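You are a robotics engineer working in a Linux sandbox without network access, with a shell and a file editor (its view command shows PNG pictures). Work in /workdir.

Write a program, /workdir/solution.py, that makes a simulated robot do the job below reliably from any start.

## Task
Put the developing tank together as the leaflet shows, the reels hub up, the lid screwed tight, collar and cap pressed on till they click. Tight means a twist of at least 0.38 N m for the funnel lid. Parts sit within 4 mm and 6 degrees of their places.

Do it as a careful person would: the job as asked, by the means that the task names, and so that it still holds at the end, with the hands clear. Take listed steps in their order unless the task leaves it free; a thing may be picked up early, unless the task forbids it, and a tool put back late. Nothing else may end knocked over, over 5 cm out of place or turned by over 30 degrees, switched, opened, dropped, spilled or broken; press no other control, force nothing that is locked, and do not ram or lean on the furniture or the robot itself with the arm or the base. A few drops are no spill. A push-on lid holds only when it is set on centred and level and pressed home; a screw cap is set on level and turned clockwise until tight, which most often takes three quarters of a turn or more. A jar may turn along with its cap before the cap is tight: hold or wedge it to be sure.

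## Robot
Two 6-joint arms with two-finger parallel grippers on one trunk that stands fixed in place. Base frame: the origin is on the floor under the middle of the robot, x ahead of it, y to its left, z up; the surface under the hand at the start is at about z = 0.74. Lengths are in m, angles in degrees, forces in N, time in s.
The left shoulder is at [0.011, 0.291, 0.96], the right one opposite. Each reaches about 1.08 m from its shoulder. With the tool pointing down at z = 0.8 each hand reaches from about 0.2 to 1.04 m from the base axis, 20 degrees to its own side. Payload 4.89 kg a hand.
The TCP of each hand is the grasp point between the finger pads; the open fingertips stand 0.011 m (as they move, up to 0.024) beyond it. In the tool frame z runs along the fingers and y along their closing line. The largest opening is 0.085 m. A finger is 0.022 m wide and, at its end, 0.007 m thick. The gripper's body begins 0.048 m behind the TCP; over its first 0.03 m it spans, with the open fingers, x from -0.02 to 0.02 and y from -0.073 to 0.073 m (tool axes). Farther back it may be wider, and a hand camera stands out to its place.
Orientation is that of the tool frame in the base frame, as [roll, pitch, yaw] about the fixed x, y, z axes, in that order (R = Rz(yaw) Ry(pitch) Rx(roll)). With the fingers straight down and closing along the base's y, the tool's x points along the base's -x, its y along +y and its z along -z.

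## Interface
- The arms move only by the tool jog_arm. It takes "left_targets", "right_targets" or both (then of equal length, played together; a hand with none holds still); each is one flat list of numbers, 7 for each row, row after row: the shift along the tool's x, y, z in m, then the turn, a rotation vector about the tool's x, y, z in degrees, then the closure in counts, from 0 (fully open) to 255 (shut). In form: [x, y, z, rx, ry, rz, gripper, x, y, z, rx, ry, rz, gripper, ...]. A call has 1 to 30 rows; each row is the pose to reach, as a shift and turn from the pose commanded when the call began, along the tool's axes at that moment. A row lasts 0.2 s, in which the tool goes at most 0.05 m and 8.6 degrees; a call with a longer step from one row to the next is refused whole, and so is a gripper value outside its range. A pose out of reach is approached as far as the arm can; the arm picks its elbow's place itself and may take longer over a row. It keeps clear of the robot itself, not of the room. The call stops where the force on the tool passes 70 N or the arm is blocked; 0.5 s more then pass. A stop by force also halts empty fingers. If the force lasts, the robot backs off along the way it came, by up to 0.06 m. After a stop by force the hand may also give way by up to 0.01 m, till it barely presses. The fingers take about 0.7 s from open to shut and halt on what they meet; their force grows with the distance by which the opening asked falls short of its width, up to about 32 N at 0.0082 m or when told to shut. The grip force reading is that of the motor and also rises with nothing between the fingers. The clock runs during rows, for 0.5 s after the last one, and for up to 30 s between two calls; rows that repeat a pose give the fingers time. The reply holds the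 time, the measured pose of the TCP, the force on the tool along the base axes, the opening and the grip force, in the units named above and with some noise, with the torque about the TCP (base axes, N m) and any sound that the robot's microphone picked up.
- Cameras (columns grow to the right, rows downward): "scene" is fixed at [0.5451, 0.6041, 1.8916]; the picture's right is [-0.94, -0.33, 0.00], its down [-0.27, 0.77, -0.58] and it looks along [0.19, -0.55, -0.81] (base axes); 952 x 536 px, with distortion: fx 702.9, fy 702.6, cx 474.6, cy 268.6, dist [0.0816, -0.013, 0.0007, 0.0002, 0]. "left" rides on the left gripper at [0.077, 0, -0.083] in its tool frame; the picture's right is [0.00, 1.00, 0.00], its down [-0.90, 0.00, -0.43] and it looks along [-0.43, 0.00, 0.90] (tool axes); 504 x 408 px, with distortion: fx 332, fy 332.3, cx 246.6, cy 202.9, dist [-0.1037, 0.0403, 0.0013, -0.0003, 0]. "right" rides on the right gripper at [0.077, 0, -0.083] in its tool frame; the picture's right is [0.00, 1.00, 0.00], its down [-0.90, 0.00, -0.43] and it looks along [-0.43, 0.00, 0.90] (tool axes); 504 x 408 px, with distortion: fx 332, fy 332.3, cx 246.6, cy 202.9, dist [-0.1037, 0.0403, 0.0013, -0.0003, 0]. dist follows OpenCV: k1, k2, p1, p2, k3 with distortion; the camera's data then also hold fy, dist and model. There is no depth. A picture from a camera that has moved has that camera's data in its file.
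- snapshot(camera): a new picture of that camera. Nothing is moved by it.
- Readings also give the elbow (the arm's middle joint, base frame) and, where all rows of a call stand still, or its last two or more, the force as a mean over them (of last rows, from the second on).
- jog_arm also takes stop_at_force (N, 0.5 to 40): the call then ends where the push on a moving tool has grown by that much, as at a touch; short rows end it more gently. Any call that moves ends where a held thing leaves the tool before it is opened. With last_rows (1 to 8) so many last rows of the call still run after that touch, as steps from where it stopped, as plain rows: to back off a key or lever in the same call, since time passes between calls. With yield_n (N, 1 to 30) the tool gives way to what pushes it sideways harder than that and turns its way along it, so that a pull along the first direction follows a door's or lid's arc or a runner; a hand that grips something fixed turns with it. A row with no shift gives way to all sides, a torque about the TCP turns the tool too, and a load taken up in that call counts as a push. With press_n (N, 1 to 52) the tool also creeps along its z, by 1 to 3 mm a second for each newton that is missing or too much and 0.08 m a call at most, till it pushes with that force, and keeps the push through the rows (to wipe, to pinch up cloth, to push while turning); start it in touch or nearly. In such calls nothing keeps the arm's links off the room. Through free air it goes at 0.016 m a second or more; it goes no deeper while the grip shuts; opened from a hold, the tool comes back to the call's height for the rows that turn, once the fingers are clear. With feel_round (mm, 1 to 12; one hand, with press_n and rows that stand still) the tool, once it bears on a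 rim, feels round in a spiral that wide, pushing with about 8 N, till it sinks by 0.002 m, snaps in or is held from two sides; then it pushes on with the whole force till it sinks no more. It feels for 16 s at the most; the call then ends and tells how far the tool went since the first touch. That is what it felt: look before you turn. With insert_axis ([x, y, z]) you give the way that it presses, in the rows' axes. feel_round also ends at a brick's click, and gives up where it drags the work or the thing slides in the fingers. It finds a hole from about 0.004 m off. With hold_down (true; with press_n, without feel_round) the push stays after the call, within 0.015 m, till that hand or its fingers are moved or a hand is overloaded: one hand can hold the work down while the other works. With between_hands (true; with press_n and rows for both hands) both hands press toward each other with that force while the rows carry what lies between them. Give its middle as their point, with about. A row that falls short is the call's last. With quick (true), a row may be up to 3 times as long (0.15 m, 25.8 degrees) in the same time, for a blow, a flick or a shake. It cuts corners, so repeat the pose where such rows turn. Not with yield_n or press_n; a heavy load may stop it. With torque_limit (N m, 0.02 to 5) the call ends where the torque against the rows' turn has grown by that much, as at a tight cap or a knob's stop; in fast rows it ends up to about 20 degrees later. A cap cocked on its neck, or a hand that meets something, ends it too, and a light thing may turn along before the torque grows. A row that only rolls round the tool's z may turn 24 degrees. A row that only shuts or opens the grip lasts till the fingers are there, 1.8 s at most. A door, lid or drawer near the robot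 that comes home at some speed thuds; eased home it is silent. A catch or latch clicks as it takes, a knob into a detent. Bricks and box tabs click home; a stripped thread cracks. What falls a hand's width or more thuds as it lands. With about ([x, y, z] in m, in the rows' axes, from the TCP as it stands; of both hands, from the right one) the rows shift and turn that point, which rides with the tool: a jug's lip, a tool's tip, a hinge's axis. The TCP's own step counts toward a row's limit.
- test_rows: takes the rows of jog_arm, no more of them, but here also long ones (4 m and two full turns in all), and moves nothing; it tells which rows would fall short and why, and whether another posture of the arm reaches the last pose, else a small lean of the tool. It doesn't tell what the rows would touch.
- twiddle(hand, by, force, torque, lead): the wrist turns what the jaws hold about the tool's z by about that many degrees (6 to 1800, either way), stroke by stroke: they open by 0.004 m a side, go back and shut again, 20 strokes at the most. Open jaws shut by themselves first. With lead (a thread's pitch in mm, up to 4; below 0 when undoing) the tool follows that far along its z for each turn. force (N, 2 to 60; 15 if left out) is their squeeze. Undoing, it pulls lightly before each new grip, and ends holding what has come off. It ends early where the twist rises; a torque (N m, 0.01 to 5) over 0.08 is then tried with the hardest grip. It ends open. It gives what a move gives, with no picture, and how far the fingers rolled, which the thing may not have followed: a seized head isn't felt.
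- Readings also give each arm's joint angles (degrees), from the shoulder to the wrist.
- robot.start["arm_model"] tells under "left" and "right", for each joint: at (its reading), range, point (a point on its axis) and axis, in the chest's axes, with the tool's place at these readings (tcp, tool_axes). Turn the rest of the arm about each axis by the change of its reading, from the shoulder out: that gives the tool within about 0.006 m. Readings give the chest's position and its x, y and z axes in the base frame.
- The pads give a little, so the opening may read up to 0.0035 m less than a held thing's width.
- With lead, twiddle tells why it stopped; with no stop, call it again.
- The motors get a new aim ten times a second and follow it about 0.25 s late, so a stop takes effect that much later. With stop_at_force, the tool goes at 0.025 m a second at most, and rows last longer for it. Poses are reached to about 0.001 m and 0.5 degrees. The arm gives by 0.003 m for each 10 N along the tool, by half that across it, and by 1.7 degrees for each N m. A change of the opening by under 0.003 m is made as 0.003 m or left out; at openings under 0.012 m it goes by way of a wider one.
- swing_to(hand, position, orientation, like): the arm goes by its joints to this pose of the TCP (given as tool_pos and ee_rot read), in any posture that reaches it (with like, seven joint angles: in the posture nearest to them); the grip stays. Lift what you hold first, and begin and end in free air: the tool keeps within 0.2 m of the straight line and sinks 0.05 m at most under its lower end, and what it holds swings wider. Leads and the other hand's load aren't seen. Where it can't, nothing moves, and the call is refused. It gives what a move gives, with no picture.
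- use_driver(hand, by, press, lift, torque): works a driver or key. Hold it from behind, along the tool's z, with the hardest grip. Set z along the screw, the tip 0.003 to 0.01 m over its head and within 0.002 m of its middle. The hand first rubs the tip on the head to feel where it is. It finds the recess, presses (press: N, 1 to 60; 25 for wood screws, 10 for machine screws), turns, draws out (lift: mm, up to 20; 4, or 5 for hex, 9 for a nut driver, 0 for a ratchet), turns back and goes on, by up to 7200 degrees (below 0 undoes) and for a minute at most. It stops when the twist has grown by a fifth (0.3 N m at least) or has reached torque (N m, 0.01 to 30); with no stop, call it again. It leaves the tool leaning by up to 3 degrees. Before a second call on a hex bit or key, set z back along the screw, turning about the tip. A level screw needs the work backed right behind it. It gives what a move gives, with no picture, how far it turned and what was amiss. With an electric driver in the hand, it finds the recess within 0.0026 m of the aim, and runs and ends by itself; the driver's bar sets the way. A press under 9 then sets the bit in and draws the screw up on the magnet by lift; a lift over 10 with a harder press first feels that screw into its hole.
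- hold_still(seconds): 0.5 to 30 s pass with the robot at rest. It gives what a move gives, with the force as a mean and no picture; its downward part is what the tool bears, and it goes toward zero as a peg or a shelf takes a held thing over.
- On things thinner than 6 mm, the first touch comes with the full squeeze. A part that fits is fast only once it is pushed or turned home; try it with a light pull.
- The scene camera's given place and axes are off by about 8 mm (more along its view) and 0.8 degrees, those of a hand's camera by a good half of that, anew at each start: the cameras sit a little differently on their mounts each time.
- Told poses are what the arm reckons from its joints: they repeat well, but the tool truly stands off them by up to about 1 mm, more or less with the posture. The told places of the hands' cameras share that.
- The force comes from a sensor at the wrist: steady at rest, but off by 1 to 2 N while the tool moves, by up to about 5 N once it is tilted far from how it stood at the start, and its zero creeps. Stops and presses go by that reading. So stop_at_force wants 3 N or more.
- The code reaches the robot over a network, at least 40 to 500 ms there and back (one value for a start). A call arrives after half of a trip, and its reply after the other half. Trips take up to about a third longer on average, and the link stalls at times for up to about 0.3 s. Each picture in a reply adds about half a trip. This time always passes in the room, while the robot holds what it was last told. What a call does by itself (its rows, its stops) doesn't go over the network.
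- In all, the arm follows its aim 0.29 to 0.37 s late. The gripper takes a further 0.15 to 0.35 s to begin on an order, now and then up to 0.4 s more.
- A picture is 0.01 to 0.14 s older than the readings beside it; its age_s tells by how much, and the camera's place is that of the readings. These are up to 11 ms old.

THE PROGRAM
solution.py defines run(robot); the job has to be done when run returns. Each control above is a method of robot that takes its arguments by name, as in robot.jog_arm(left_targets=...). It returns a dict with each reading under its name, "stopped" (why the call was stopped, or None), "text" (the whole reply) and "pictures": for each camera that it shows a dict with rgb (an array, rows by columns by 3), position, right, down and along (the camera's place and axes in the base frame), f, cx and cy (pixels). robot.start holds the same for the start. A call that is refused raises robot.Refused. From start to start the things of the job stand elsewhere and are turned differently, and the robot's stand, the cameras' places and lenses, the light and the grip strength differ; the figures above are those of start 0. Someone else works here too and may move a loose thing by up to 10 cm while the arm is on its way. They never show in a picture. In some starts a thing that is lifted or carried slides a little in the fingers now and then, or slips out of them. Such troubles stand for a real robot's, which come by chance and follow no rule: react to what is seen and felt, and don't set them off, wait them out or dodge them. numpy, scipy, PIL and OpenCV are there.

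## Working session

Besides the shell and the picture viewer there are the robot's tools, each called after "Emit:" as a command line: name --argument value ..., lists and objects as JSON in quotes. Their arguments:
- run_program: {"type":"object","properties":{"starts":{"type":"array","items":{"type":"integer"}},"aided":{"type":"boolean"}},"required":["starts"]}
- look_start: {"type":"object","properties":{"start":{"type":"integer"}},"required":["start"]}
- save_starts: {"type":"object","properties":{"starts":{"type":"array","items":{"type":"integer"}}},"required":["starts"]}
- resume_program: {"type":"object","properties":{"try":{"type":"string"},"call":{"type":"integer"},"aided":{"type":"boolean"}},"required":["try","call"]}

Start 0 reads:
time_s: 0.0
left_tool_pos: [0.5532, 0.0898, 1.0392]
left_ee_rot: [180.0, 0.0, 180.0]
left_ft_force: [0.0, 0.0, 0.0]
left_torque: [0.0, 0.0, 0.0]
left_opening: 0.0853
left_finger_force: 0.0
left_joint angles: [20.7, 13.2, 0.0, 90.4, 103.7, 90.0, 20.7]
left_elbow: [0.1481, 0.379, 1.3741]
right_tool_pos: [0.6056, -0.4074, 1.0847]
right_ee_rot: [180.0, 0.0, -180.0]
right_ft_force: [0.0, 0.0, 0.0]
right_torque: [0.0, 0.0, 0.0]
right_opening: 0.0853
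right_finger_force: 0.1
right_joint angles: [-12.9, 5.6, 0.0, 92.7, 98.2, 90.0, -12.9]
right_elbow: [0.1021, -0.4221, 1.383]
chest position: [-0.0001, 0.0, 0.9599]
chest axes: [[1.0, 0.0, 0.0], [0.0, 1.0, 0.0], [0.0, 0.0, 1.0]]
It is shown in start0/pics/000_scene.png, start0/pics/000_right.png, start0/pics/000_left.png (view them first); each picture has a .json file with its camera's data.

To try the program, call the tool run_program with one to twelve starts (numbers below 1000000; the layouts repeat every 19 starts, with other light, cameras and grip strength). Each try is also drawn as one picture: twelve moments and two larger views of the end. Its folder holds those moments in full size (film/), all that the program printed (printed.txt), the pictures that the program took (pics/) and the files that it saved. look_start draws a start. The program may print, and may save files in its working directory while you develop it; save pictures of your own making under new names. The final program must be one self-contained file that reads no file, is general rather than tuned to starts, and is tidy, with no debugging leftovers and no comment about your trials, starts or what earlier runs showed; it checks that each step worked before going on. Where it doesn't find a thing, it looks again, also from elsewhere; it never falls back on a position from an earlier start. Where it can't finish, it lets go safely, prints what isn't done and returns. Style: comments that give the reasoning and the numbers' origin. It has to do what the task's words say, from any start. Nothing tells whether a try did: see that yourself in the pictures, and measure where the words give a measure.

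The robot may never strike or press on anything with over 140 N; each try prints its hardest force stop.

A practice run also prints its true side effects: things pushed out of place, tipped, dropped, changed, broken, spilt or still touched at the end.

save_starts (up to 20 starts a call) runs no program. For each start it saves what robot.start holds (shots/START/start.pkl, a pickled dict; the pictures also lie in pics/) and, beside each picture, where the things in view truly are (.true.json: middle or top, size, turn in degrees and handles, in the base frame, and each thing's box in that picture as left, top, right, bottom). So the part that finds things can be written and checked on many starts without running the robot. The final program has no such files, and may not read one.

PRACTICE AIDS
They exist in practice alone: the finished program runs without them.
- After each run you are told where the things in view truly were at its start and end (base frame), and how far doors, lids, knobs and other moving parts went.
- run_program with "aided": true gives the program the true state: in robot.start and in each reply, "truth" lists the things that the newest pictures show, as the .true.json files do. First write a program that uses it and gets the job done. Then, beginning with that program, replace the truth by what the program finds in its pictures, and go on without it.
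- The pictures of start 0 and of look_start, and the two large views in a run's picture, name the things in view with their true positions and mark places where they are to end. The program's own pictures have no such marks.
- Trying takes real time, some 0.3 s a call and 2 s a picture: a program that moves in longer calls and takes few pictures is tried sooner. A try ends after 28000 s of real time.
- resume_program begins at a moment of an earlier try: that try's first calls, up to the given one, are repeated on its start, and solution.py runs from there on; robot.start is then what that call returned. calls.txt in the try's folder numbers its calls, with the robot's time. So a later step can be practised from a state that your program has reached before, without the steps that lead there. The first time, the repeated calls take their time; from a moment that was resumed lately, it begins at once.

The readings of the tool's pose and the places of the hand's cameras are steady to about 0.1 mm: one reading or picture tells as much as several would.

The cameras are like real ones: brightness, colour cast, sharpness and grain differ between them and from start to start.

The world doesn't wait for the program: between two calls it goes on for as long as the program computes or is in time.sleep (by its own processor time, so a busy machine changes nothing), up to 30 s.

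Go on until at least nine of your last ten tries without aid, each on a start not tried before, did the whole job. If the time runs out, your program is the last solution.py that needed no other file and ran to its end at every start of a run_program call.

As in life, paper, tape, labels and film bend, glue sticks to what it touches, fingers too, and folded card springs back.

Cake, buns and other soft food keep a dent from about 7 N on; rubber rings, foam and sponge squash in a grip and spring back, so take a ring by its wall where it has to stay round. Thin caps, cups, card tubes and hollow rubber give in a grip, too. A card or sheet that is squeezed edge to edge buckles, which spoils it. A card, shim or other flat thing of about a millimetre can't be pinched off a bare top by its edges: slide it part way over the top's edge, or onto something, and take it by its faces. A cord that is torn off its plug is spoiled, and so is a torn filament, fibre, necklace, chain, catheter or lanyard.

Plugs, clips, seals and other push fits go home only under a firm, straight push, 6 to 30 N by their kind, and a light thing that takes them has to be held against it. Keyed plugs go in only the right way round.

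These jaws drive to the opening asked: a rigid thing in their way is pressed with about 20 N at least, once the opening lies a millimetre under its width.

```bash
cd /workdir; ls -laR . | head -50; cat start0/pics/*.json; nproc; free -g; python3 -c "import cv2, scipy, numpy; print(cv2.__version__, scipy.__version__, numpy.__version__)"
```

```text
.:
total 16
drwxr-xr-x  4 agent agent 4096 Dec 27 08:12 .
drwxr-xr-x 22 root  root  4096 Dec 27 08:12 ..
drwxr-xr-x  2 agent agent 4096 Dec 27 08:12 pics
drwxr-xr-x  3 agent agent 4096 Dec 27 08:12 start0

./pics:
total 8
drwxr-xr-x 2 agent agent 4096 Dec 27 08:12 .
drwxr-xr-x 4 agent agent 4096 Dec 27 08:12 ..

./start0:
total 12
drwxr-xr-x 3 agent agent 4096 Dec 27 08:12 .
drwxr-xr-x 4 agent agent 4096 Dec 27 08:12 ..
drwxr-xr-x 2 agent agent 4096 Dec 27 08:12 pics

./start0/pics:
total 1204
drwxr-xr-x 2 agent agent   4096 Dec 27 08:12 .
drwxr-xr-x 3 agent agent   4096 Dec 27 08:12 ..
-rw-r--r-- 1 agent agent    275 Jan  1  1970 000_left.json
-rw-r--r-- 1 agent agent 235984 Jan  1  1970 000_left.png
-rw-r--r-- 1 agent agent    277 Jan  1  1970 000_right.json
-rw-r--r-- 1 agent agent 227915 Jan  1  1970 000_right.png
-rw-r--r-- 1 agent agent    275 Jan  1  1970 000_scene.json
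-rw-r--r-- 1 agent agent 742737 Jan  1  1970 000_scene.png
{"position": [0.4769, 0.0903, 1.1223], "right": [-0.0011, 1.0, -0.0004], "down": [0.9025, 0.0012, 0.4308], "along": [0.4308, 0.0002, -0.9025], "f": 332.0, "cx": 246.6, "cy": 202.9, "fy": 332.3, "dist": [-0.1037, 0.0403, 0.0013, -0.0003, 0], "model": "radial", "age_s": 0.094}{"position": [0.5285, -0.4083, 1.1673], "right": [-0.0012, 1.0, -0.0007], "down": [0.9027, 0.0014, 0.4303], "along": [0.4303, -0.0001, -0.9027], "f": 332.0, "cx": 246.6, "cy": 202.9, "fy": 332.3, "dist": [-0.1037, 0.0403, 0.0013, -0.0003, 0], "model": "radial", "age_s": 0.114}{"position": [0.5451, 0.6041, 1.8916], "right": [-0.9429, -0.3331, 0.0], "down": [-0.2706, 0.7661, -0.583], "along": [0.1942, -0.5497, -0.8125], "f": 702.9, "cx": 474.6, "cy": 268.6, "fy": 702.6, "dist": [0.0816, -0.013, 0.0007, 0.0002, 0], "model": "radial", "age_s": 0.113}2
               total        used        free      shared  buff/cache   available
Mem:               3           0           3           0           0           3
Swap:              0           0           0
4.12.0 1.16.1 2.3.5
```

View /workdir/start0/pics/000_scene.png

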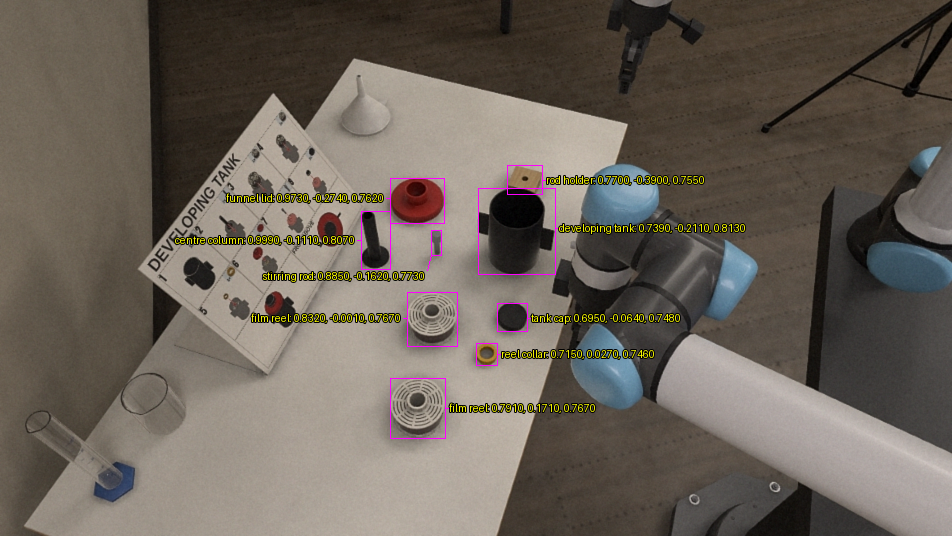

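View /workdir/start0/pics/000_right.png

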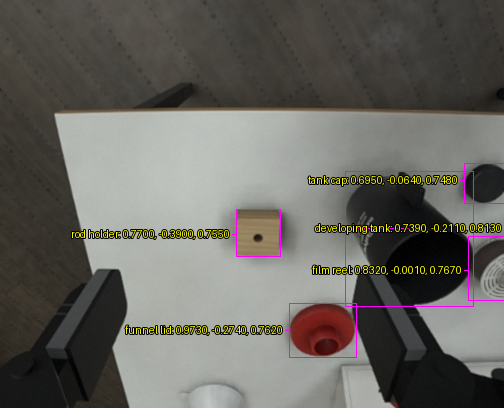

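View /workdir/start0/pics/000_left.png

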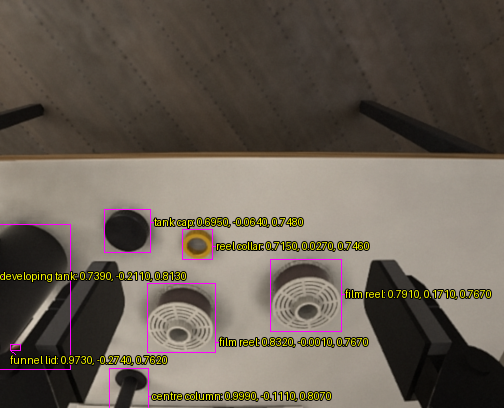

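Emit:
save_starts --starts '[0,1,2,3,4,5,6,7,8,9,10,11,12,13,14,15,16,17,18]'

```text
shots/0: start.pkl, pics/000_scene.true.json, pics/000_right.true.json, pics/000_left.true.json
shots/1: start.pkl, pics/000_scene.true.json, pics/000_right.true.json, pics/000_left.true.json
shots/2: start.pkl, pics/000_scene.true.json, pics/000_right.true.json, pics/000_left.true.json
shots/3: start.pkl, pics/000_scene.true.json, pics/000_right.true.json, pics/000_left.true.json
shots/4: start.pkl, pics/000_scene.true.json, pics/000_right.true.json, pics/000_left.true.json
shots/5: start.pkl, pics/000_scene.true.json, pics/000_right.true.json, pics/000_left.true.json
shots/6: start.pkl, pics/000_scene.true.json, pics/000_right.true.json, pics/000_left.true.json
shots/7: start.pkl, pics/000_scene.true.json, pics/000_right.true.json, pics/000_left.true.json
shots/8: start.pkl, pics/000_scene.true.json, pics/000_right.true.json, pics/000_left.true.json
shots/9: start.pkl, pics/000_scene.true.json, pics/000_right.true.json, pics/000_left.true.json
shots/10: start.pkl, pics/000_scene.true.json, pics/000_right.true.json, pics/000_left.true.json
shots/11: start.pkl, pics/000_scene.true.json, pics/000_right.true.json, pics/000_left.true.json
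shots/12: start.pkl, pics/000_scene.true.json, pics/000_right.true.json, pics/000_left.true.json
shots/13: start.pkl, pics/000_scene.true.json, pics/000_right.true.json, pics/000_left.true.json
shots/14: start.pkl, pics/000_scene.true.json, pics/000_right.true.json, pics/000_left.true.json
shots/15: start.pkl, pics/000_scene.true.json, pics/000_right.true.json, pics/000_left.true.json
shots/16: start.pkl, pics/000_scene.true.json, pics/000_right.true.json, pics/000_left.true.json
shots/17: start.pkl, pics/000_scene.true.json, pics/000_right.true.json, pics/000_left.true.json
shots/18: start.pkl, pics/000_scene.true.json, pics/000_right.true.json, pics/000_left.true.json
```

```bash
cd /workdir; ls -la shots/0 shots/0/pics; cat shots/0/pics/000_scene.true.json; echo; python3 -c "
import pickle
s=pickle.load(open('shots/0/start.pkl','rb'))
for k,v in s.items():
    if k=='pictures':
        for c,p in v.items():
            print(c,{a:(b if a!='rgb' else b.shape) for a,b in p.items()})
    else: print(k,':',v)
"
```

```text
shots/0:
total 2720
drwxr-xr-x  3 agent agent    4096 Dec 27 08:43 .
drwxr-xr-x 21 agent agent    4096 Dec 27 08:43 ..
drwxr-xr-x  2 agent agent    4096 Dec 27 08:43 pics
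-rw-r--r--  1 agent agent 2769542 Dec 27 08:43 start.pkl

shots/0/pics:
total 1240
drwxr-xr-x 2 agent agent   4096 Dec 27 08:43 .
drwxr-xr-x 3 agent agent   4096 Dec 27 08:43 ..
-rw-r--r-- 1 agent agent    275 Jan  1  1970 000_left.json
-rw-r--r-- 1 agent agent 230879 Jan  1  1970 000_left.png
-rw-r--r-- 1 agent agent   1510 Jan  1  1970 000_left.true.json
-rw-r--r-- 1 agent agent    277 Jan  1  1970 000_right.json
-rw-r--r-- 1 agent agent 229296 Jan  1  1970 000_right.png
-rw-r--r-- 1 agent agent   1455 Jan  1  1970 000_right.true.json
-rw-r--r-- 1 agent agent    275 Jan  1  1970 000_scene.json
-rw-r--r-- 1 agent agent 771246 Jan  1  1970 000_scene.png
-rw-r--r-- 1 agent agent   1571 Jan  1  1970 000_scene.true.json
{"time_s": 0.0, "things": [{"name": "developing tank", "centre": [0.739, -0.211, 0.813], "size": [0.152, 0.104, 0.146], "yaw": 2.0, "tilt": 0, "foot_top_z": [0.74, 0.886], "box": [478, 188, 555, 274]}, {"name": "centre column", "centre": [0.999, -0.111, 0.807], "size": [0.056, 0.056, 0.134], "yaw": -41.0, "tilt": 0, "foot_top_z": [0.74, 0.874], "box": [361, 211, 390, 269]}, {"name": "film reel", "centre": [0.832, -0.001, 0.767], "size": [0.092, 0.092, 0.054], "yaw": -129.0, "tilt": 0, "foot_top_z": [0.74, 0.794], "box": [407, 292, 457, 346]}, {"name": "film reel", "centre": [0.791, 0.171, 0.767], "size": [0.092, 0.092, 0.054], "yaw": 11.0, "tilt": 0, "foot_top_z": [0.74, 0.794], "box": [390, 378, 445, 438]}, {"name": "stirring rod", "centre": [0.885, -0.162, 0.773], "size": [0.019, 0.019, 0.066], "yaw": 125.0, "tilt": 0, "foot_top_z": [0.74, 0.806], "box": [431, 230, 441, 255]}, {"name": "reel collar", "centre": [0.715, 0.027, 0.746], "size": [0.038, 0.036, 0.013], "yaw": 151.0, "tilt": 0, "foot_top_z": [0.74, 0.753], "box": [476, 343, 497, 365]}, {"name": "funnel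 lid", "centre": [0.973, -0.274, 0.762], "size": [0.113, 0.113, 0.044], "yaw": 17.0, "tilt": 0, "foot_top_z": [0.74, 0.784], "box": [390, 178, 444, 223]}, {"name": "tank cap", "centre": [0.695, -0.064, 0.748], "size": [0.056, 0.056, 0.016], "yaw": -34.0, "tilt": 0, "foot_top_z": [0.74, 0.755], "box": [497, 303, 527, 331]}, {"name": "rod holder", "centre": [0.77, -0.39, 0.755], "size": [0.06, 0.06, 0.03], "yaw": -90.0, "tilt": 0, "foot_top_z": [0.74, 0.77], "box": [507, 165, 542, 194]}]}
stopped : None
text : time_s: 0.0
left_tool_pos: [0.5532, 0.0898, 1.0392]
left_ee_rot: [180.0, 0.0, 180.0]
left_ft_force: [0.0, 0.0, 0.0]
left_torque: [0.0, 0.0, 0.0]
left_opening: 0.0853
left_finger_force: 0.0
left_joint angles: [20.7, 13.2, 0.0, 90.4, 103.7, 90.0, 20.7]
left_elbow: [0.1481, 0.379, 1.3741]
right_tool_pos: [0.6056, -0.4074, 1.0847]
right_ee_rot: [180.0, 0.0, -180.0]
right_ft_force: [0.0, 0.0, 0.0]
right_torque: [0.0, 0.0, 0.0]
right_opening: 0.0853
right_finger_force: 0.1
right_joint angles: [-12.9, 5.6, 0.0, 92.7, 98.2, 90.0, -12.9]
right_elbow: [0.1021, -0.4221, 1.383]
chest position: [-0.0001, 0.0, 0.9599]
chest axes: [[1.0, 0.0, 0.0], [0.0, 1.0, 0.0], [0.0, 0.0, 1.0]]
time_s : 0.0
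left_tool_pos : [0.5532, 0.0898, 1.0392]
left_ee_rot : [180.0, 0.0, 180.0]
left_ft_force : [0.0, 0.0, 0.0]
left_torque : [0.0, 0.0, 0.0]
left_opening : 0.0853
left_finger_force : 0.0
left_joint angles : [20.7, 13.2, 0.0, 90.4, 103.7, 90.0, 20.7]
left_elbow : [0.1481, 0.379, 1.3741]
right_tool_pos : [0.6056, -0.4074, 1.0847]
right_ee_rot : [180.0, 0.0, -180.0]
right_ft_force : [0.0, 0.0, 0.0]
right_torque : [0.0, 0.0, 0.0]
right_opening : 0.0853
right_finger_force : 0.1
right_joint angles : [-12.9, 5.6, 0.0, 92.7, 98.2, 90.0, -12.9]
right_elbow : [0.1021, -0.4221, 1.383]
chest position : [-0.0001, 0.0, 0.9599]
chest axes : [[1.0, 0.0, 0.0], [0.0, 1.0, 0.0], [0.0, 0.0, 1.0]]
scene {'position': array([0.5451, 0.6041, 1.8916]), 'right': array([-0.9429, -0.3331,  0.    ]), 'down': array([-0.2706,  0.7661, -0.583 ]), 'along': array([ 0.1942, -0.5497, -0.8125]), 'f': 702.9, 'cx': 474.6, 'cy': 268.6, 'fy': 702.6, 'dist': array([ 0.0816, -0.013 ,  0.0007,  0.0002,  0.    ]), 'model': 'radial', 'age_s': 0.113, 'rgb': (536, 952, 3)}
right {'position': array([ 0.5285, -0.4083,  1.1673]), 'right': array([-1.2e-03,  1.0e+00, -7.0e-04]), 'down': array([0.9027, 0.0014, 0.4303]), 'along': array([ 4.303e-01, -1.000e-04, -9.027e-01]), 'f': 332.0, 'cx': 246.6, 'cy': 202.9, 'fy': 332.3, 'dist': array([-0.1037,  0.0403,  0.0013, -0.0003,  0.    ]), 'model': 'radial', 'age_s': 0.114, 'rgb': (408, 504, 3)}
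left {'position': array([0.4769, 0.0903, 1.1223]), 'right': array([-1.1e-03,  1.0e+00, -4.0e-04]), 'down': array([0.9025, 0.0012, 0.4308]), 'along': array([ 4.308e-01,  2.000e-04, -9.025e-01]), 'f': 332.0, 'cx': 246.6, 'cy': 202.9, 'fy': 332.3, 'dist': array([-0.1037,  0.0403,  0.0013, -0.0003,  0.    ]), 'model': 'radial', 'age_s': 0.094, 'rgb': (408, 504, 3)}
arm_model : {'left': {'at': [20.75, 13.21, 0.0, 90.45, 103.67, 90.01, 20.74], 'range': [[-170.0, 170.0], [-95.0, 112.0], [0.0, 0.0], [2.0, 164.0], [-66.0, 273.0], [-170.0, 170.0], [-175.0, 175.0]], 'point': [[0.06, 0.42, 0.0], [0.0111, 0.2909, 0.0], [0.0111, 0.2909, 0.0], [0.1484, 0.379, 0.4137], [0.5046, 0.2441, 0.3212], [0.4596, 0.1253, 0.3212], [0.5531, 0.0899, 0.2212]], 'axis': [[0.0, 0.0, -1.0], [0.3543, 0.9351, 0.0], [0.0, 0.0, 0.0], [0.3543, 0.9351, 0.0], [-0.3543, -0.9351, 0.0], [0.9351, -0.3543, 0.0002], [-0.0003, -0.0001, 1.0]], 'slides': [False, False, False, False, False, False, False], 'tcp': [0.5532, 0.0899, 0.0791], 'tool_axes': [[-1.0, 0.0001, -0.0003], [0.0001, 1.0, 0.0001], [0.0003, 0.0001, -1.0]]}, 'right': {'at': [-12.89, 5.55, 0.0, 92.68, 98.22, 90.01, -12.89], 'range': [[-170.0, 170.0], [-95.0, 112.0], [0.0, 0.0], [2.0, 164.0], [-66.0, 273.0], [-170.0, 170.0], [-175.0, 175.0]], 'point': [[0.06, -0.42, 0.0], [0.0908, -0.2855, 0.0], [0.0908, -0.2855, 0.0], [0.1017, -0.4224, 0.423], [0.4799, -0.5089, 0.3669], [0.5082, -0.3851, 0.3669], [0.6056, -0.4074, 0.2669]], 'axis': [[0.0, 0.0, 1.0], [0.223, 0.9748, 0.0], [0.0, 0.0, 0.0], [0.223, 0.9748, 0.0], [-0.223, -0.9748, 0.0], [-0.9748, 0.223, 0.0002], [-0.0002, -0.0001, -1.0]], 'slides': [False, False, False, False, False, False, False], 'tcp': [0.6056, -0.4074, 0.1248], 'tool_axes': [[-1.0, 0.0, 0.0002], [0.0, 1.0, -0.0001], [-0.0002, -0.0001, -1.0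]]}}
```

```bash
cd /workdir; mkdir -p v; python3 -c "
from PIL import Image
for part,rng in enumerate([range(0,6),range(6,12),range(12,19)]):
    ims=[Image.open(f'shots/{i}/pics/000_scene.png') for i in rng]
    n=len(ims)
    W=Image.new('RGB',(952*2,536*((n+1)//2)))
    for k,im in enumerate(ims): W.paste(im,((k%2)*952,(k//2)*536))
    W.save(f'v/scenes{part}.png')
"
```

```text
(no output)
```

View /workdir/v/scenes0.png

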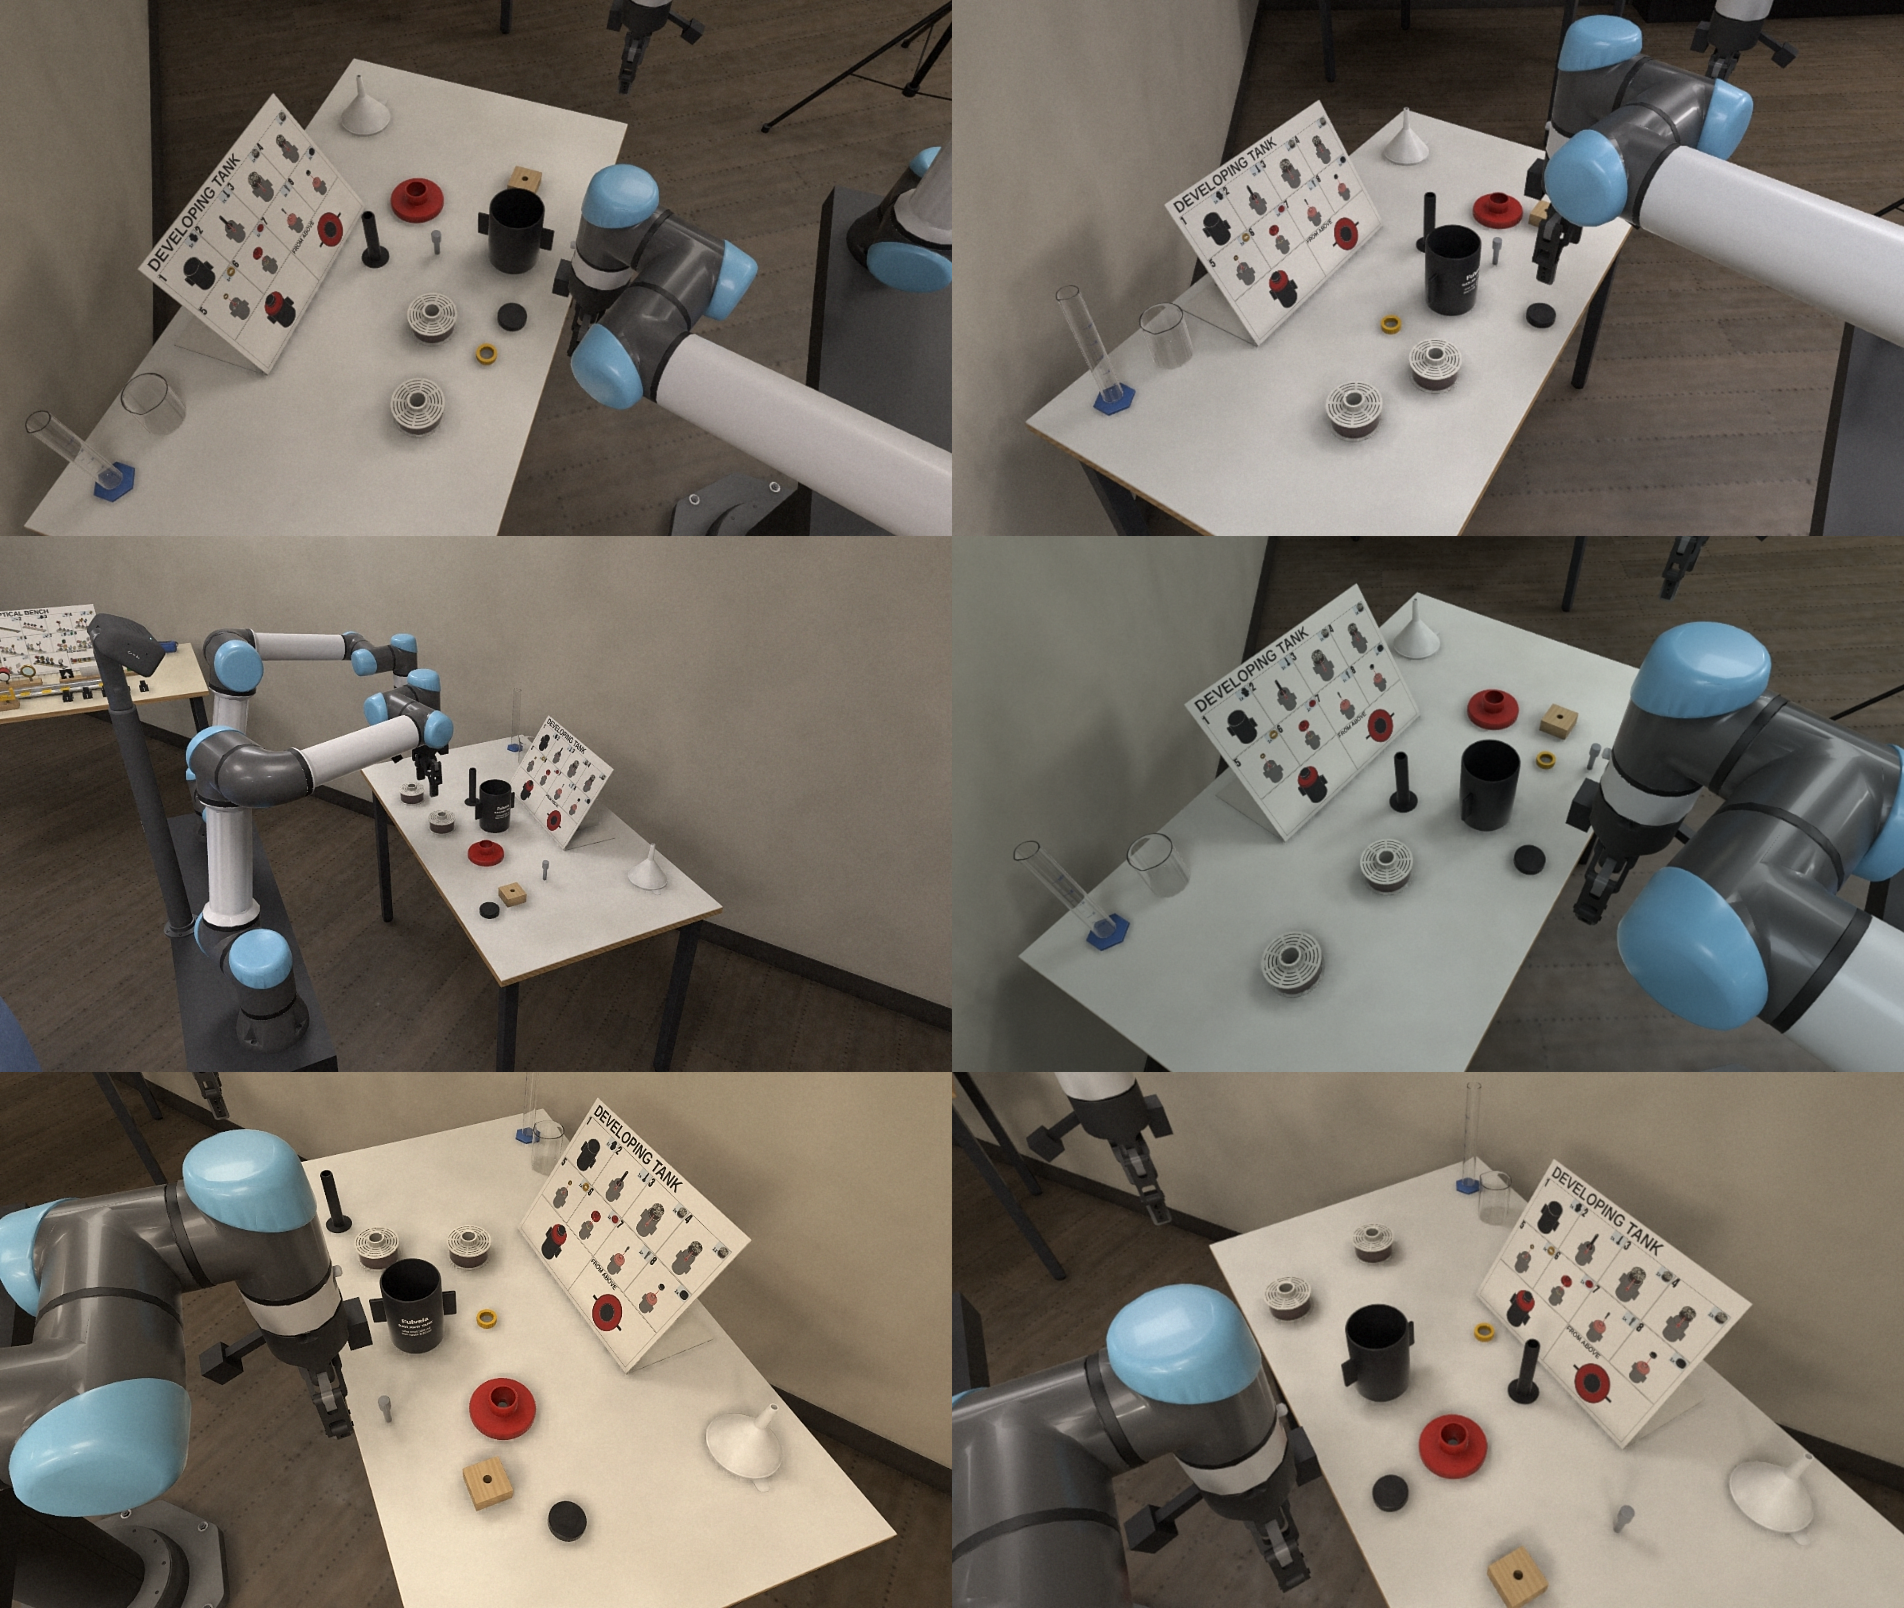

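```bash
cd /workdir; python3 -c "
import json,pickle
for i in range(19):
    t=json.load(open(f'shots/{i}/pics/000_scene.true.json'))['things']
    s=pickle.load(open(f'shots/{i}/start.pkl','rb'))
    print(i,'L',s['left_tool_pos'],s['left_ee_rot'],'R',s['right_tool_pos'],'cam',s['scene']['position'],s['scene']['along'],s['scene']['f'])
    print('   ',' | '.join(f\"{x['name'].split()[-1]} {x['centre'][0]:.2f},{x['centre'][1]:.2f}\"+(f\" y{x['yaw']:.0f}\" if x['name']=='developing tank' else '')+(f' tilt{x[\"tilt\"]}' if x['tilt'] else '') for x in t))
print()
import collections
d=collections.defaultdict(set)
for i in range(19):
    for x in json.load(open(f'shots/{i}/pics/000_scene.true.json'))['things']:
        d[x['name']].add((tuple(x['size']),tuple(x['foot_top_z'])))
for k,v in d.items(): print(k,v)
"
```

```text
Traceback (most recent call last):
  File "<string>", line 6, in <module>
    print(i,'L',s['left_tool_pos'],s['left_ee_rot'],'R',s['right_tool_pos'],'cam',s['scene']['position'],s['scene']['along'],s['scene']['f'])
                                                                                  ~^^^^^^^^^
KeyError: 'scene'
```

```bash
cd /workdir; python3 -c "
import json,pickle
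for i in range(19):
    t=json.load(open(f'shots/{i}/pics/000_scene.true.json'))['things']
    s=pickle.load(open(f'shots/{i}/start.pkl','rb'))
    P=s['pictures']['scene']
    print(i,'L',s['left_tool_pos'],s['left_ee_rot'],'R',s['right_tool_pos'],'cam',P['position'],P['f'],s['chest position'])
    print('   ',' | '.join(f\"{x['name'].split()[-1]} {x['centre'][0]:.2f},{x['centre'][1]:.2f}\"+(f\" y{x['yaw']:.0f}\" if x['name']=='developing tank' else '')+(f' tilt{x[\"tilt\"]}' if x['tilt'] else '') for x in t))
print()
import collections
d=collections.defaultdict(set)
for i in range(19):
    for x in json.load(open(f'shots/{i}/pics/000_scene.true.json'))['things']:
        d[x['name']].add((tuple(x['size']),tuple(x['foot_top_z'])))
for k,v in d.items(): print(k,v)
"
```

```text
0 L [0.5532, 0.0898, 1.0392] [180.0, 0.0, 180.0] R [0.6056, -0.4074, 1.0847] cam [0.5451 0.6041 1.8916] 702.9 [-0.0001, 0.0, 0.9599]
    tank 0.74,-0.21 y2 | column 1.00,-0.11 | reel 0.83,-0.00 | reel 0.79,0.17 | rod 0.89,-0.16 | collar 0.71,0.03 | lid 0.97,-0.27 | cap 0.69,-0.06 | holder 0.77,-0.39
1 L [0.5824, 0.1552, 1.127] [180.0, 0.0, 180.0] R [0.5098, -0.332, 1.1345] cam [0.3969 0.8417 1.7172] 702.9 [-0.0, 0.0001, 0.96]
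    tank 0.84,-0.06 y-96 | column 0.95,-0.18 | reel 0.84,0.27 | reel 0.77,0.12 | rod 0.81,-0.20 | collar 0.90,0.07 | lid 0.88,-0.36 | cap 0.66,-0.10
2 L [0.6632, 0.3493, 1.0617] [179.9, -0.1, -179.9] R [0.549, -0.1146, 1.1345] cam [ 1.2000e-03 -1.5728e+00  2.0375e+00] 702.9 [0.0, 0.0001, 0.96]
    tank 0.89,0.18 y6 | column 0.88,0.34 | reel 0.70,0.44 | reel 0.73,0.23 | rod 0.90,-0.15 | collar 1.01,0.41 | lid 0.79,0.03 | cap 0.69,-0.22 | holder 0.77,-0.19
3 L [0.5346, 0.1692, 1.1129] [180.0, 0.0, 180.0] R [0.6389, -0.3728, 1.1379] cam [0.5193 0.5342 1.6634] 592.0 [0.0001, 0.0001, 0.9599]
    tank 0.80,-0.11 y82 | column 0.94,-0.04 | reel 0.91,0.33 | reel 0.88,0.11 | rod 0.67,-0.31 | collar 0.75,-0.28 | lid 0.91,-0.36 | cap 0.67,-0.05 | holder 0.77,-0.39
4 L [0.6042, 0.2792, 1.0952] [-179.8, -0.1, -179.9] R [0.6471, -0.3076, 1.069] cam [ 0.674  -0.6729  1.6019] 574.6 [0.0001, 0.0001, 0.9601]
    tank 0.81,-0.01 y-13 | column 0.74,0.34 | reel 0.80,0.21 | reel 0.97,0.15 | rod 0.71,-0.17 | collar 0.94,-0.03 | lid 0.90,-0.22 | cap 0.91,-0.43 | holder 0.82,-0.34
5 L [0.5296, 0.1836, 1.1206] [-180.0, 0.0, 180.0] R [0.5094, -0.3045, 1.0565] cam [ 0.5254 -0.5826  1.6231] 591.7 [0.0, -0.0001, 0.9599]
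    tank 0.77,0.02 y-169 | column 0.97,-0.13 | reel 0.91,0.34 | reel 0.69,0.28 | rod 0.94,-0.40 | collar 0.98,0.02 | lid 0.80,-0.16 | cap 0.68,-0.19 | holder 0.77,-0.39
6 L [0.473, 0.0396, 1.1338] [-180.0, 0.0, 180.0] R [0.4811, -0.3891, 1.1292] cam [ 0.5714 -0.7109  1.5416] 702.9 [-0.0001, 0.0, 0.9599]
    tank 0.73,-0.12 y173 | column 0.89,0.16 | reel 0.95,-0.06 | reel 0.87,0.32 | rod 0.66,-0.34 | collar 0.74,0.13 | lid 0.89,-0.27 | cap 0.69,-0.24
7 L [0.6128, 0.2263, 1.084] [180.0, -0.1, 179.9] R [0.6105, -0.3308, 1.0736] cam [0.7114 0.692  1.5165] 586.9 [0.0, -0.0001, 0.9599]
    tank 0.68,-0.05 y-73 | column 0.89,-0.06 | reel 0.86,0.20 | reel 0.73,0.30 | rod 0.78,-0.22 | collar 0.91,0.35 | lid 0.92,-0.26 | cap 0.86,0.06 | holder 0.78,-0.26
8 L [0.5894, 0.1848, 1.1184] [-180.0, 0.1, 179.9] R [0.575, -0.2993, 1.1105] cam [0.4445 0.7802 1.4026] 662.3 [-0.0, -0.0001, 0.96]
    tank 0.71,-0.06 y-87 | column 0.91,0.20 | reel 0.86,0.40 | reel 0.87,0.07 | rod 0.82,-0.22 | collar 0.80,0.30 | lid 0.91,-0.12 | cap 0.67,0.13 | holder 0.77,-0.29
9 L [0.5785, 0.3513, 1.0824] [180.0, 0.0, 180.0] R [0.5892, -0.1558, 1.0357] cam [ 0.7214 -0.4459  1.5439] 588.3 [-0.0001, 0.0002, 0.9601]
    tank 0.88,0.21 y13 | column 0.67,0.13 | reel 0.90,0.49 | reel 0.73,0.48 | rod 0.81,0.06 | collar 0.91,0.38 | lid 0.89,-0.08 | cap 0.72,0.02 | holder 0.77,-0.19
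10 L [0.6203, 0.244, 1.0938] [-180.0, -0.1, 180.0] R [0.5017, -0.2493, 1.0496] cam [ 0.582  -0.4069  1.6589] 640.5 [-0.0001, -0.0, 0.96]
    tank 0.85,0.07 y-143 | column 0.69,0.01 | reel 0.90,0.24 | reel 0.77,0.34 | rod 0.95,-0.27 | collar 0.77,-0.07 | lid 0.84,-0.19 | cap 0.71,-0.17 | holder 0.77,-0.34
11 L [0.5187, 0.2127, 1.1206] [-180.0, 0.0, 179.9] R [0.5342, -0.1702, 1.1436] cam [ 0.5281 -0.4836  1.6427] 541.9 [0.0, -0.0001, 0.96]
    tank 0.80,0.11 y113 | column 0.67,0.02 | reel 0.99,0.44 | reel 0.77,0.37 | rod 0.91,-0.28 | collar 0.66,-0.09 | lid 0.87,-0.16 | cap 0.70,-0.20
12 L [0.5315, 0.1773, 1.1277] [180.0, 0.0, 180.0] R [0.5544, -0.3592, 1.0998] cam [0.6725 0.5104 1.6823] 486.0 [0.0001, 0.0, 0.9601]
    tank 0.90,-0.12 y19 | column 0.91,0.07 | reel 0.90,0.34 | reel 0.70,0.10 | rod 0.86,-0.40 | collar 0.83,0.01 | lid 0.85,-0.28 | cap 0.71,-0.15 | holder 0.82,-0.40
13 L [0.5204, 0.3047, 1.0889] [180.0, 0.0, 179.9] R [0.6474, -0.2627, 1.1076] cam [0.6483 0.7072 1.5878] 502.2 [-0.0001, 0.0001, 0.96]
    tank 0.92,0.20 y-170 | column 0.78,0.14 | reel 0.88,0.42 | reel 0.70,0.38 | rod 0.83,-0.37 | collar 0.76,-0.02 | lid 0.91,0.01 | cap 0.84,-0.18 | holder 0.77,-0.29
14 L [0.532, 0.1764, 1.0784] [-180.0, 0.0, -180.0] R [0.6252, -0.4022, 1.0529] cam [0.4498 0.5852 1.5578] 685.0 [0.0001, 0.0, 0.9601]
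    tank 0.88,-0.05 y-179 | column 0.84,0.07 | reel 0.92,0.33 | reel 0.73,-0.04 | rod 0.89,-0.35 | collar 0.95,0.19 | lid 0.91,-0.24 | cap 0.69,-0.16 | holder 0.77,-0.39
15 L [0.5189, 0.2115, 1.1126] [-180.0, 0.0, 179.9] R [0.6148, -0.2134, 1.0957] cam [ 0.6344 -0.5476  1.5105] 594.7 [0.0001, 0.0002, 0.9599]
    tank 0.76,0.17 y-148 | column 0.70,0.45 | reel 1.09,0.30 | reel 0.94,0.18 | rod 0.85,-0.24 | collar 0.96,0.34 | lid 0.79,-0.04 | cap 0.67,-0.10 | holder 0.77,-0.24
16 L [0.5976, 0.2122, 1.0651] [180.0, -0.1, 179.9] R [0.5728, -0.2242, 1.0974] cam [ 0.6382 -0.4552  1.6409] 628.1 [-0.0001, 0.0001, 0.9602]
    tank 0.87,-0.01 y11 | column 0.67,0.10 | reel 0.96,0.30 | reel 0.70,0.30 | rod 0.73,-0.10 | collar 0.69,0.01 | lid 0.91,-0.19 | cap 0.76,0.20 | holder 0.77,-0.29
17 L [0.59, 0.4161, 1.1409] [180.0, 0.0, 180.0] R [0.5257, -0.1935, 1.0897] cam [0.6566 0.8384 1.414 ] 702.9 [-0.0001, 0.0002, 0.96]
    tank 0.92,0.24 y153 | column 0.73,0.03 | reel 0.72,0.17 | reel 1.03,0.06 | rod 0.69,-0.16 | collar 1.01,0.36 | lid 0.88,0.07 | cap 0.90,-0.04
18 L [0.577, 0.2004, 1.0682] [-179.9, 0.2, -180.0] R [0.5617, -0.2771, 1.1166] cam [ 0.5666 -0.4093  1.6742] 593.5 [0.0, 0.0, 0.9602]
    tank 0.86,0.07 y-60 | column 1.02,0.07 | reel 0.90,0.32 | reel 0.72,0.25 | rod 0.91,-0.28 | collar 0.72,-0.10 | lid 0.88,-0.16 | cap 1.06,-0.07 | holder 0.82,-0.29

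developing tank {((0.152, 0.104, 0.146), (0.74, 0.886))}
centre column {((0.056, 0.056, 0.134), (0.74, 0.874))}
film reel {((0.092, 0.092, 0.054), (0.74, 0.794))}
stirring rod {((0.019, 0.019, 0.066), (0.74, 0.806))}
reel collar {((0.038, 0.036, 0.013), (0.74, 0.753))}
funnel lid {((0.113, 0.113, 0.044), (0.74, 0.784))}
tank cap {((0.056, 0.056, 0.016), (0.74, 0.755))}
rod holder {((0.06, 0.06, 0.03), (0.74, 0.77))}
```

```bash
cd /workdir; python3 -c "
from PIL import Image
ims=[Image.open(f'shots/{i}/pics/000_scene.png') for i in range(6,19)]
W=Image.new('RGB',(635*3,357*5))
for k,im in enumerate(ims): W.paste(im.resize((635,357),Image.LANCZOS),((k%3)*635,(k//3)*357))
W.save('v/scenes_rest.png')
"
```

```text
(no output)
```

View /workdir/v/scenes_rest.png

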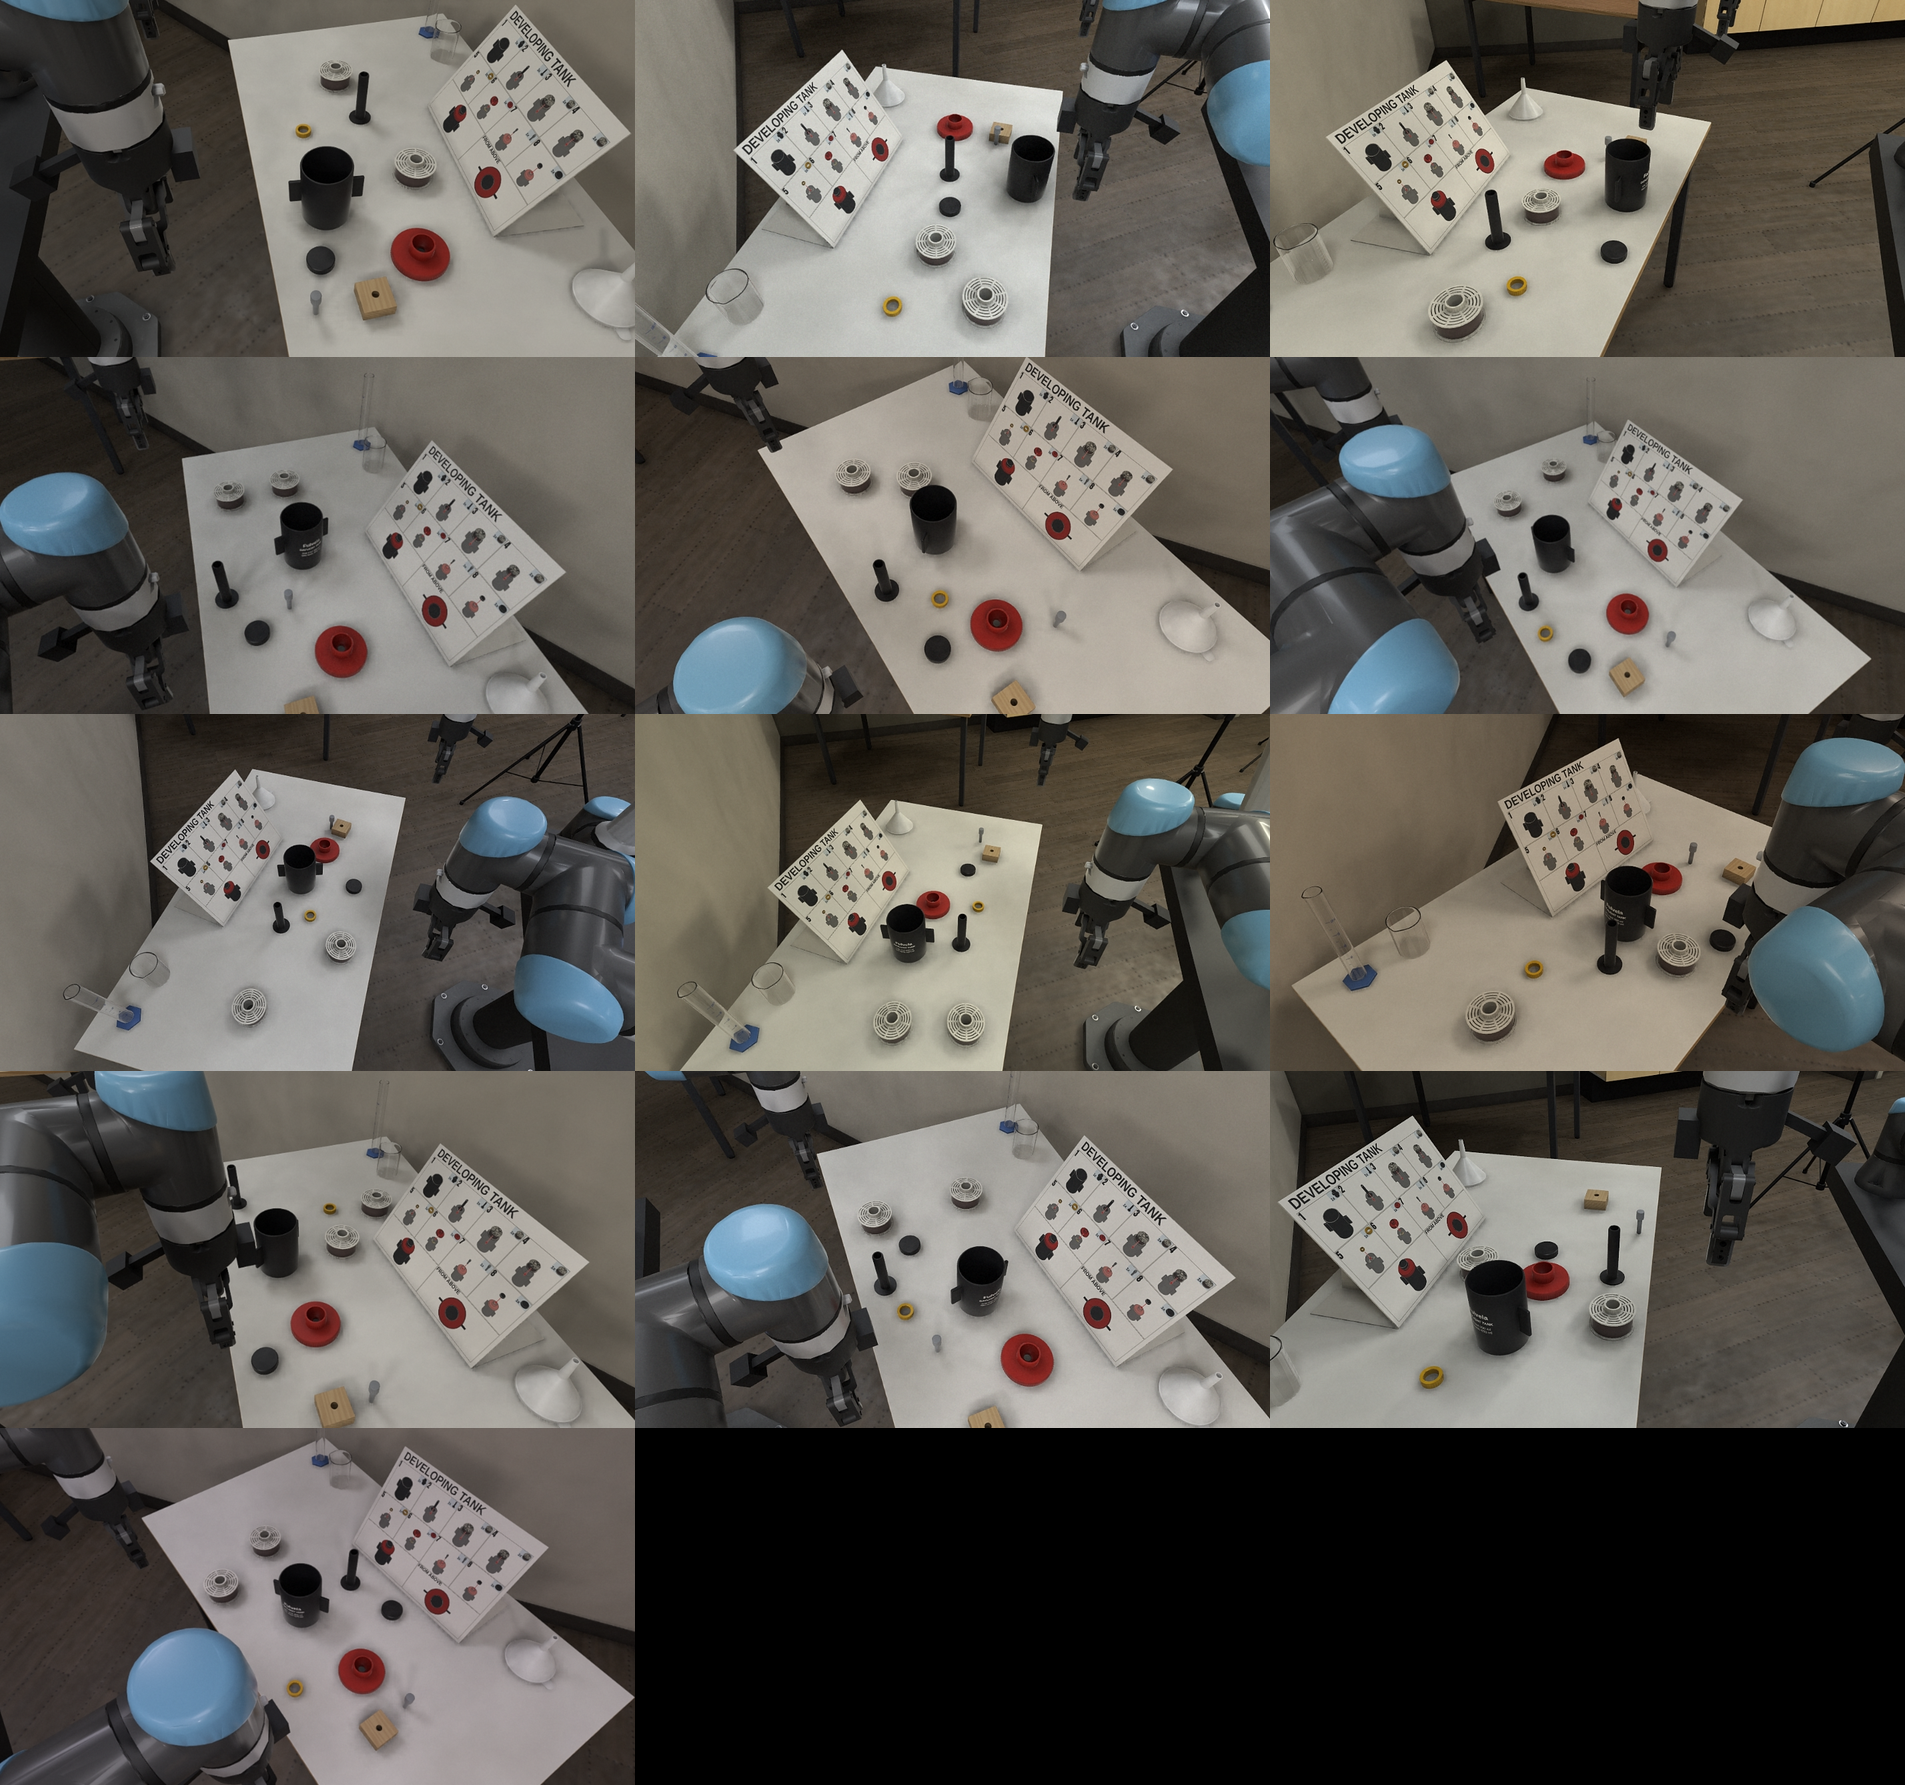

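```bash
cd /workdir; cat > geo.py <<'EOF'
import numpy as np, cv2, json
def camK(c):
    return np.array([[c['f'],0,c['cx']],[0,c.get('fy',c['f']),c['cy']],[0,0,1.]]), np.array(c.get('dist',[0]*5),float)
def camR(c):
    return np.array([c['right'],c['down'],c['along']],float)
def project(c,P):
    K,d=camK(c); Q=(np.atleast_2d(P)-np.array(c['position']))@camR(c).T
    return cv2.projectPoints(Q.reshape(-1,1,3),np.zeros(3),np.zeros(3),K,d)[0].reshape(-1,2)
def rays(c,uv):
    K,d=camK(c); n=cv2.undistortPoints(np.array(uv,float).reshape(-1,1,2),K,d).reshape(-1,2)
    return np.c_[n,np.ones(len(n))]@camR(c)
def onplane(c,uv,z):
    r=rays(c,uv); p=np.array(c['position']); return p+r*((z-p[2])/r[:,2])[:,None]
EOF
python3 -c "
from geo import *
c=json.load(open('shots/0/pics/000_scene.json'))
print(onplane(c,[(267,372),(365,205),(354,59),(627,124),(25,525),(498,535),(178,344)],0.74))
for z in (0.95,1.0,1.05): print(z,onplane(c,[(138,268),(274,94)],z))
"
```

```text
[[ 1.09791917  0.1672845   0.74      ]
 [ 1.09875953 -0.25535793  0.74      ]
 [ 1.32707877 -0.6906952   0.74      ]
 [ 0.62234986 -0.68828539  0.74      ]
 [ 1.31520862  0.51881855  0.74      ]
 [ 0.61416455  0.29842406  0.74      ]
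 [ 1.2799967   0.16905115  0.74      ]]
0.95 [[ 1.28543926  0.1475899   0.95      ]
 [ 1.28675378 -0.30227271  0.95      ]]
1.0 [[ 1.24612643  0.17183109  1.        ]
 [ 1.24737114 -0.25414332  1.        ]]
1.05 [[ 1.20681359  0.19607228  1.05      ]
 [ 1.20798851 -0.20601393  1.05      ]]
```

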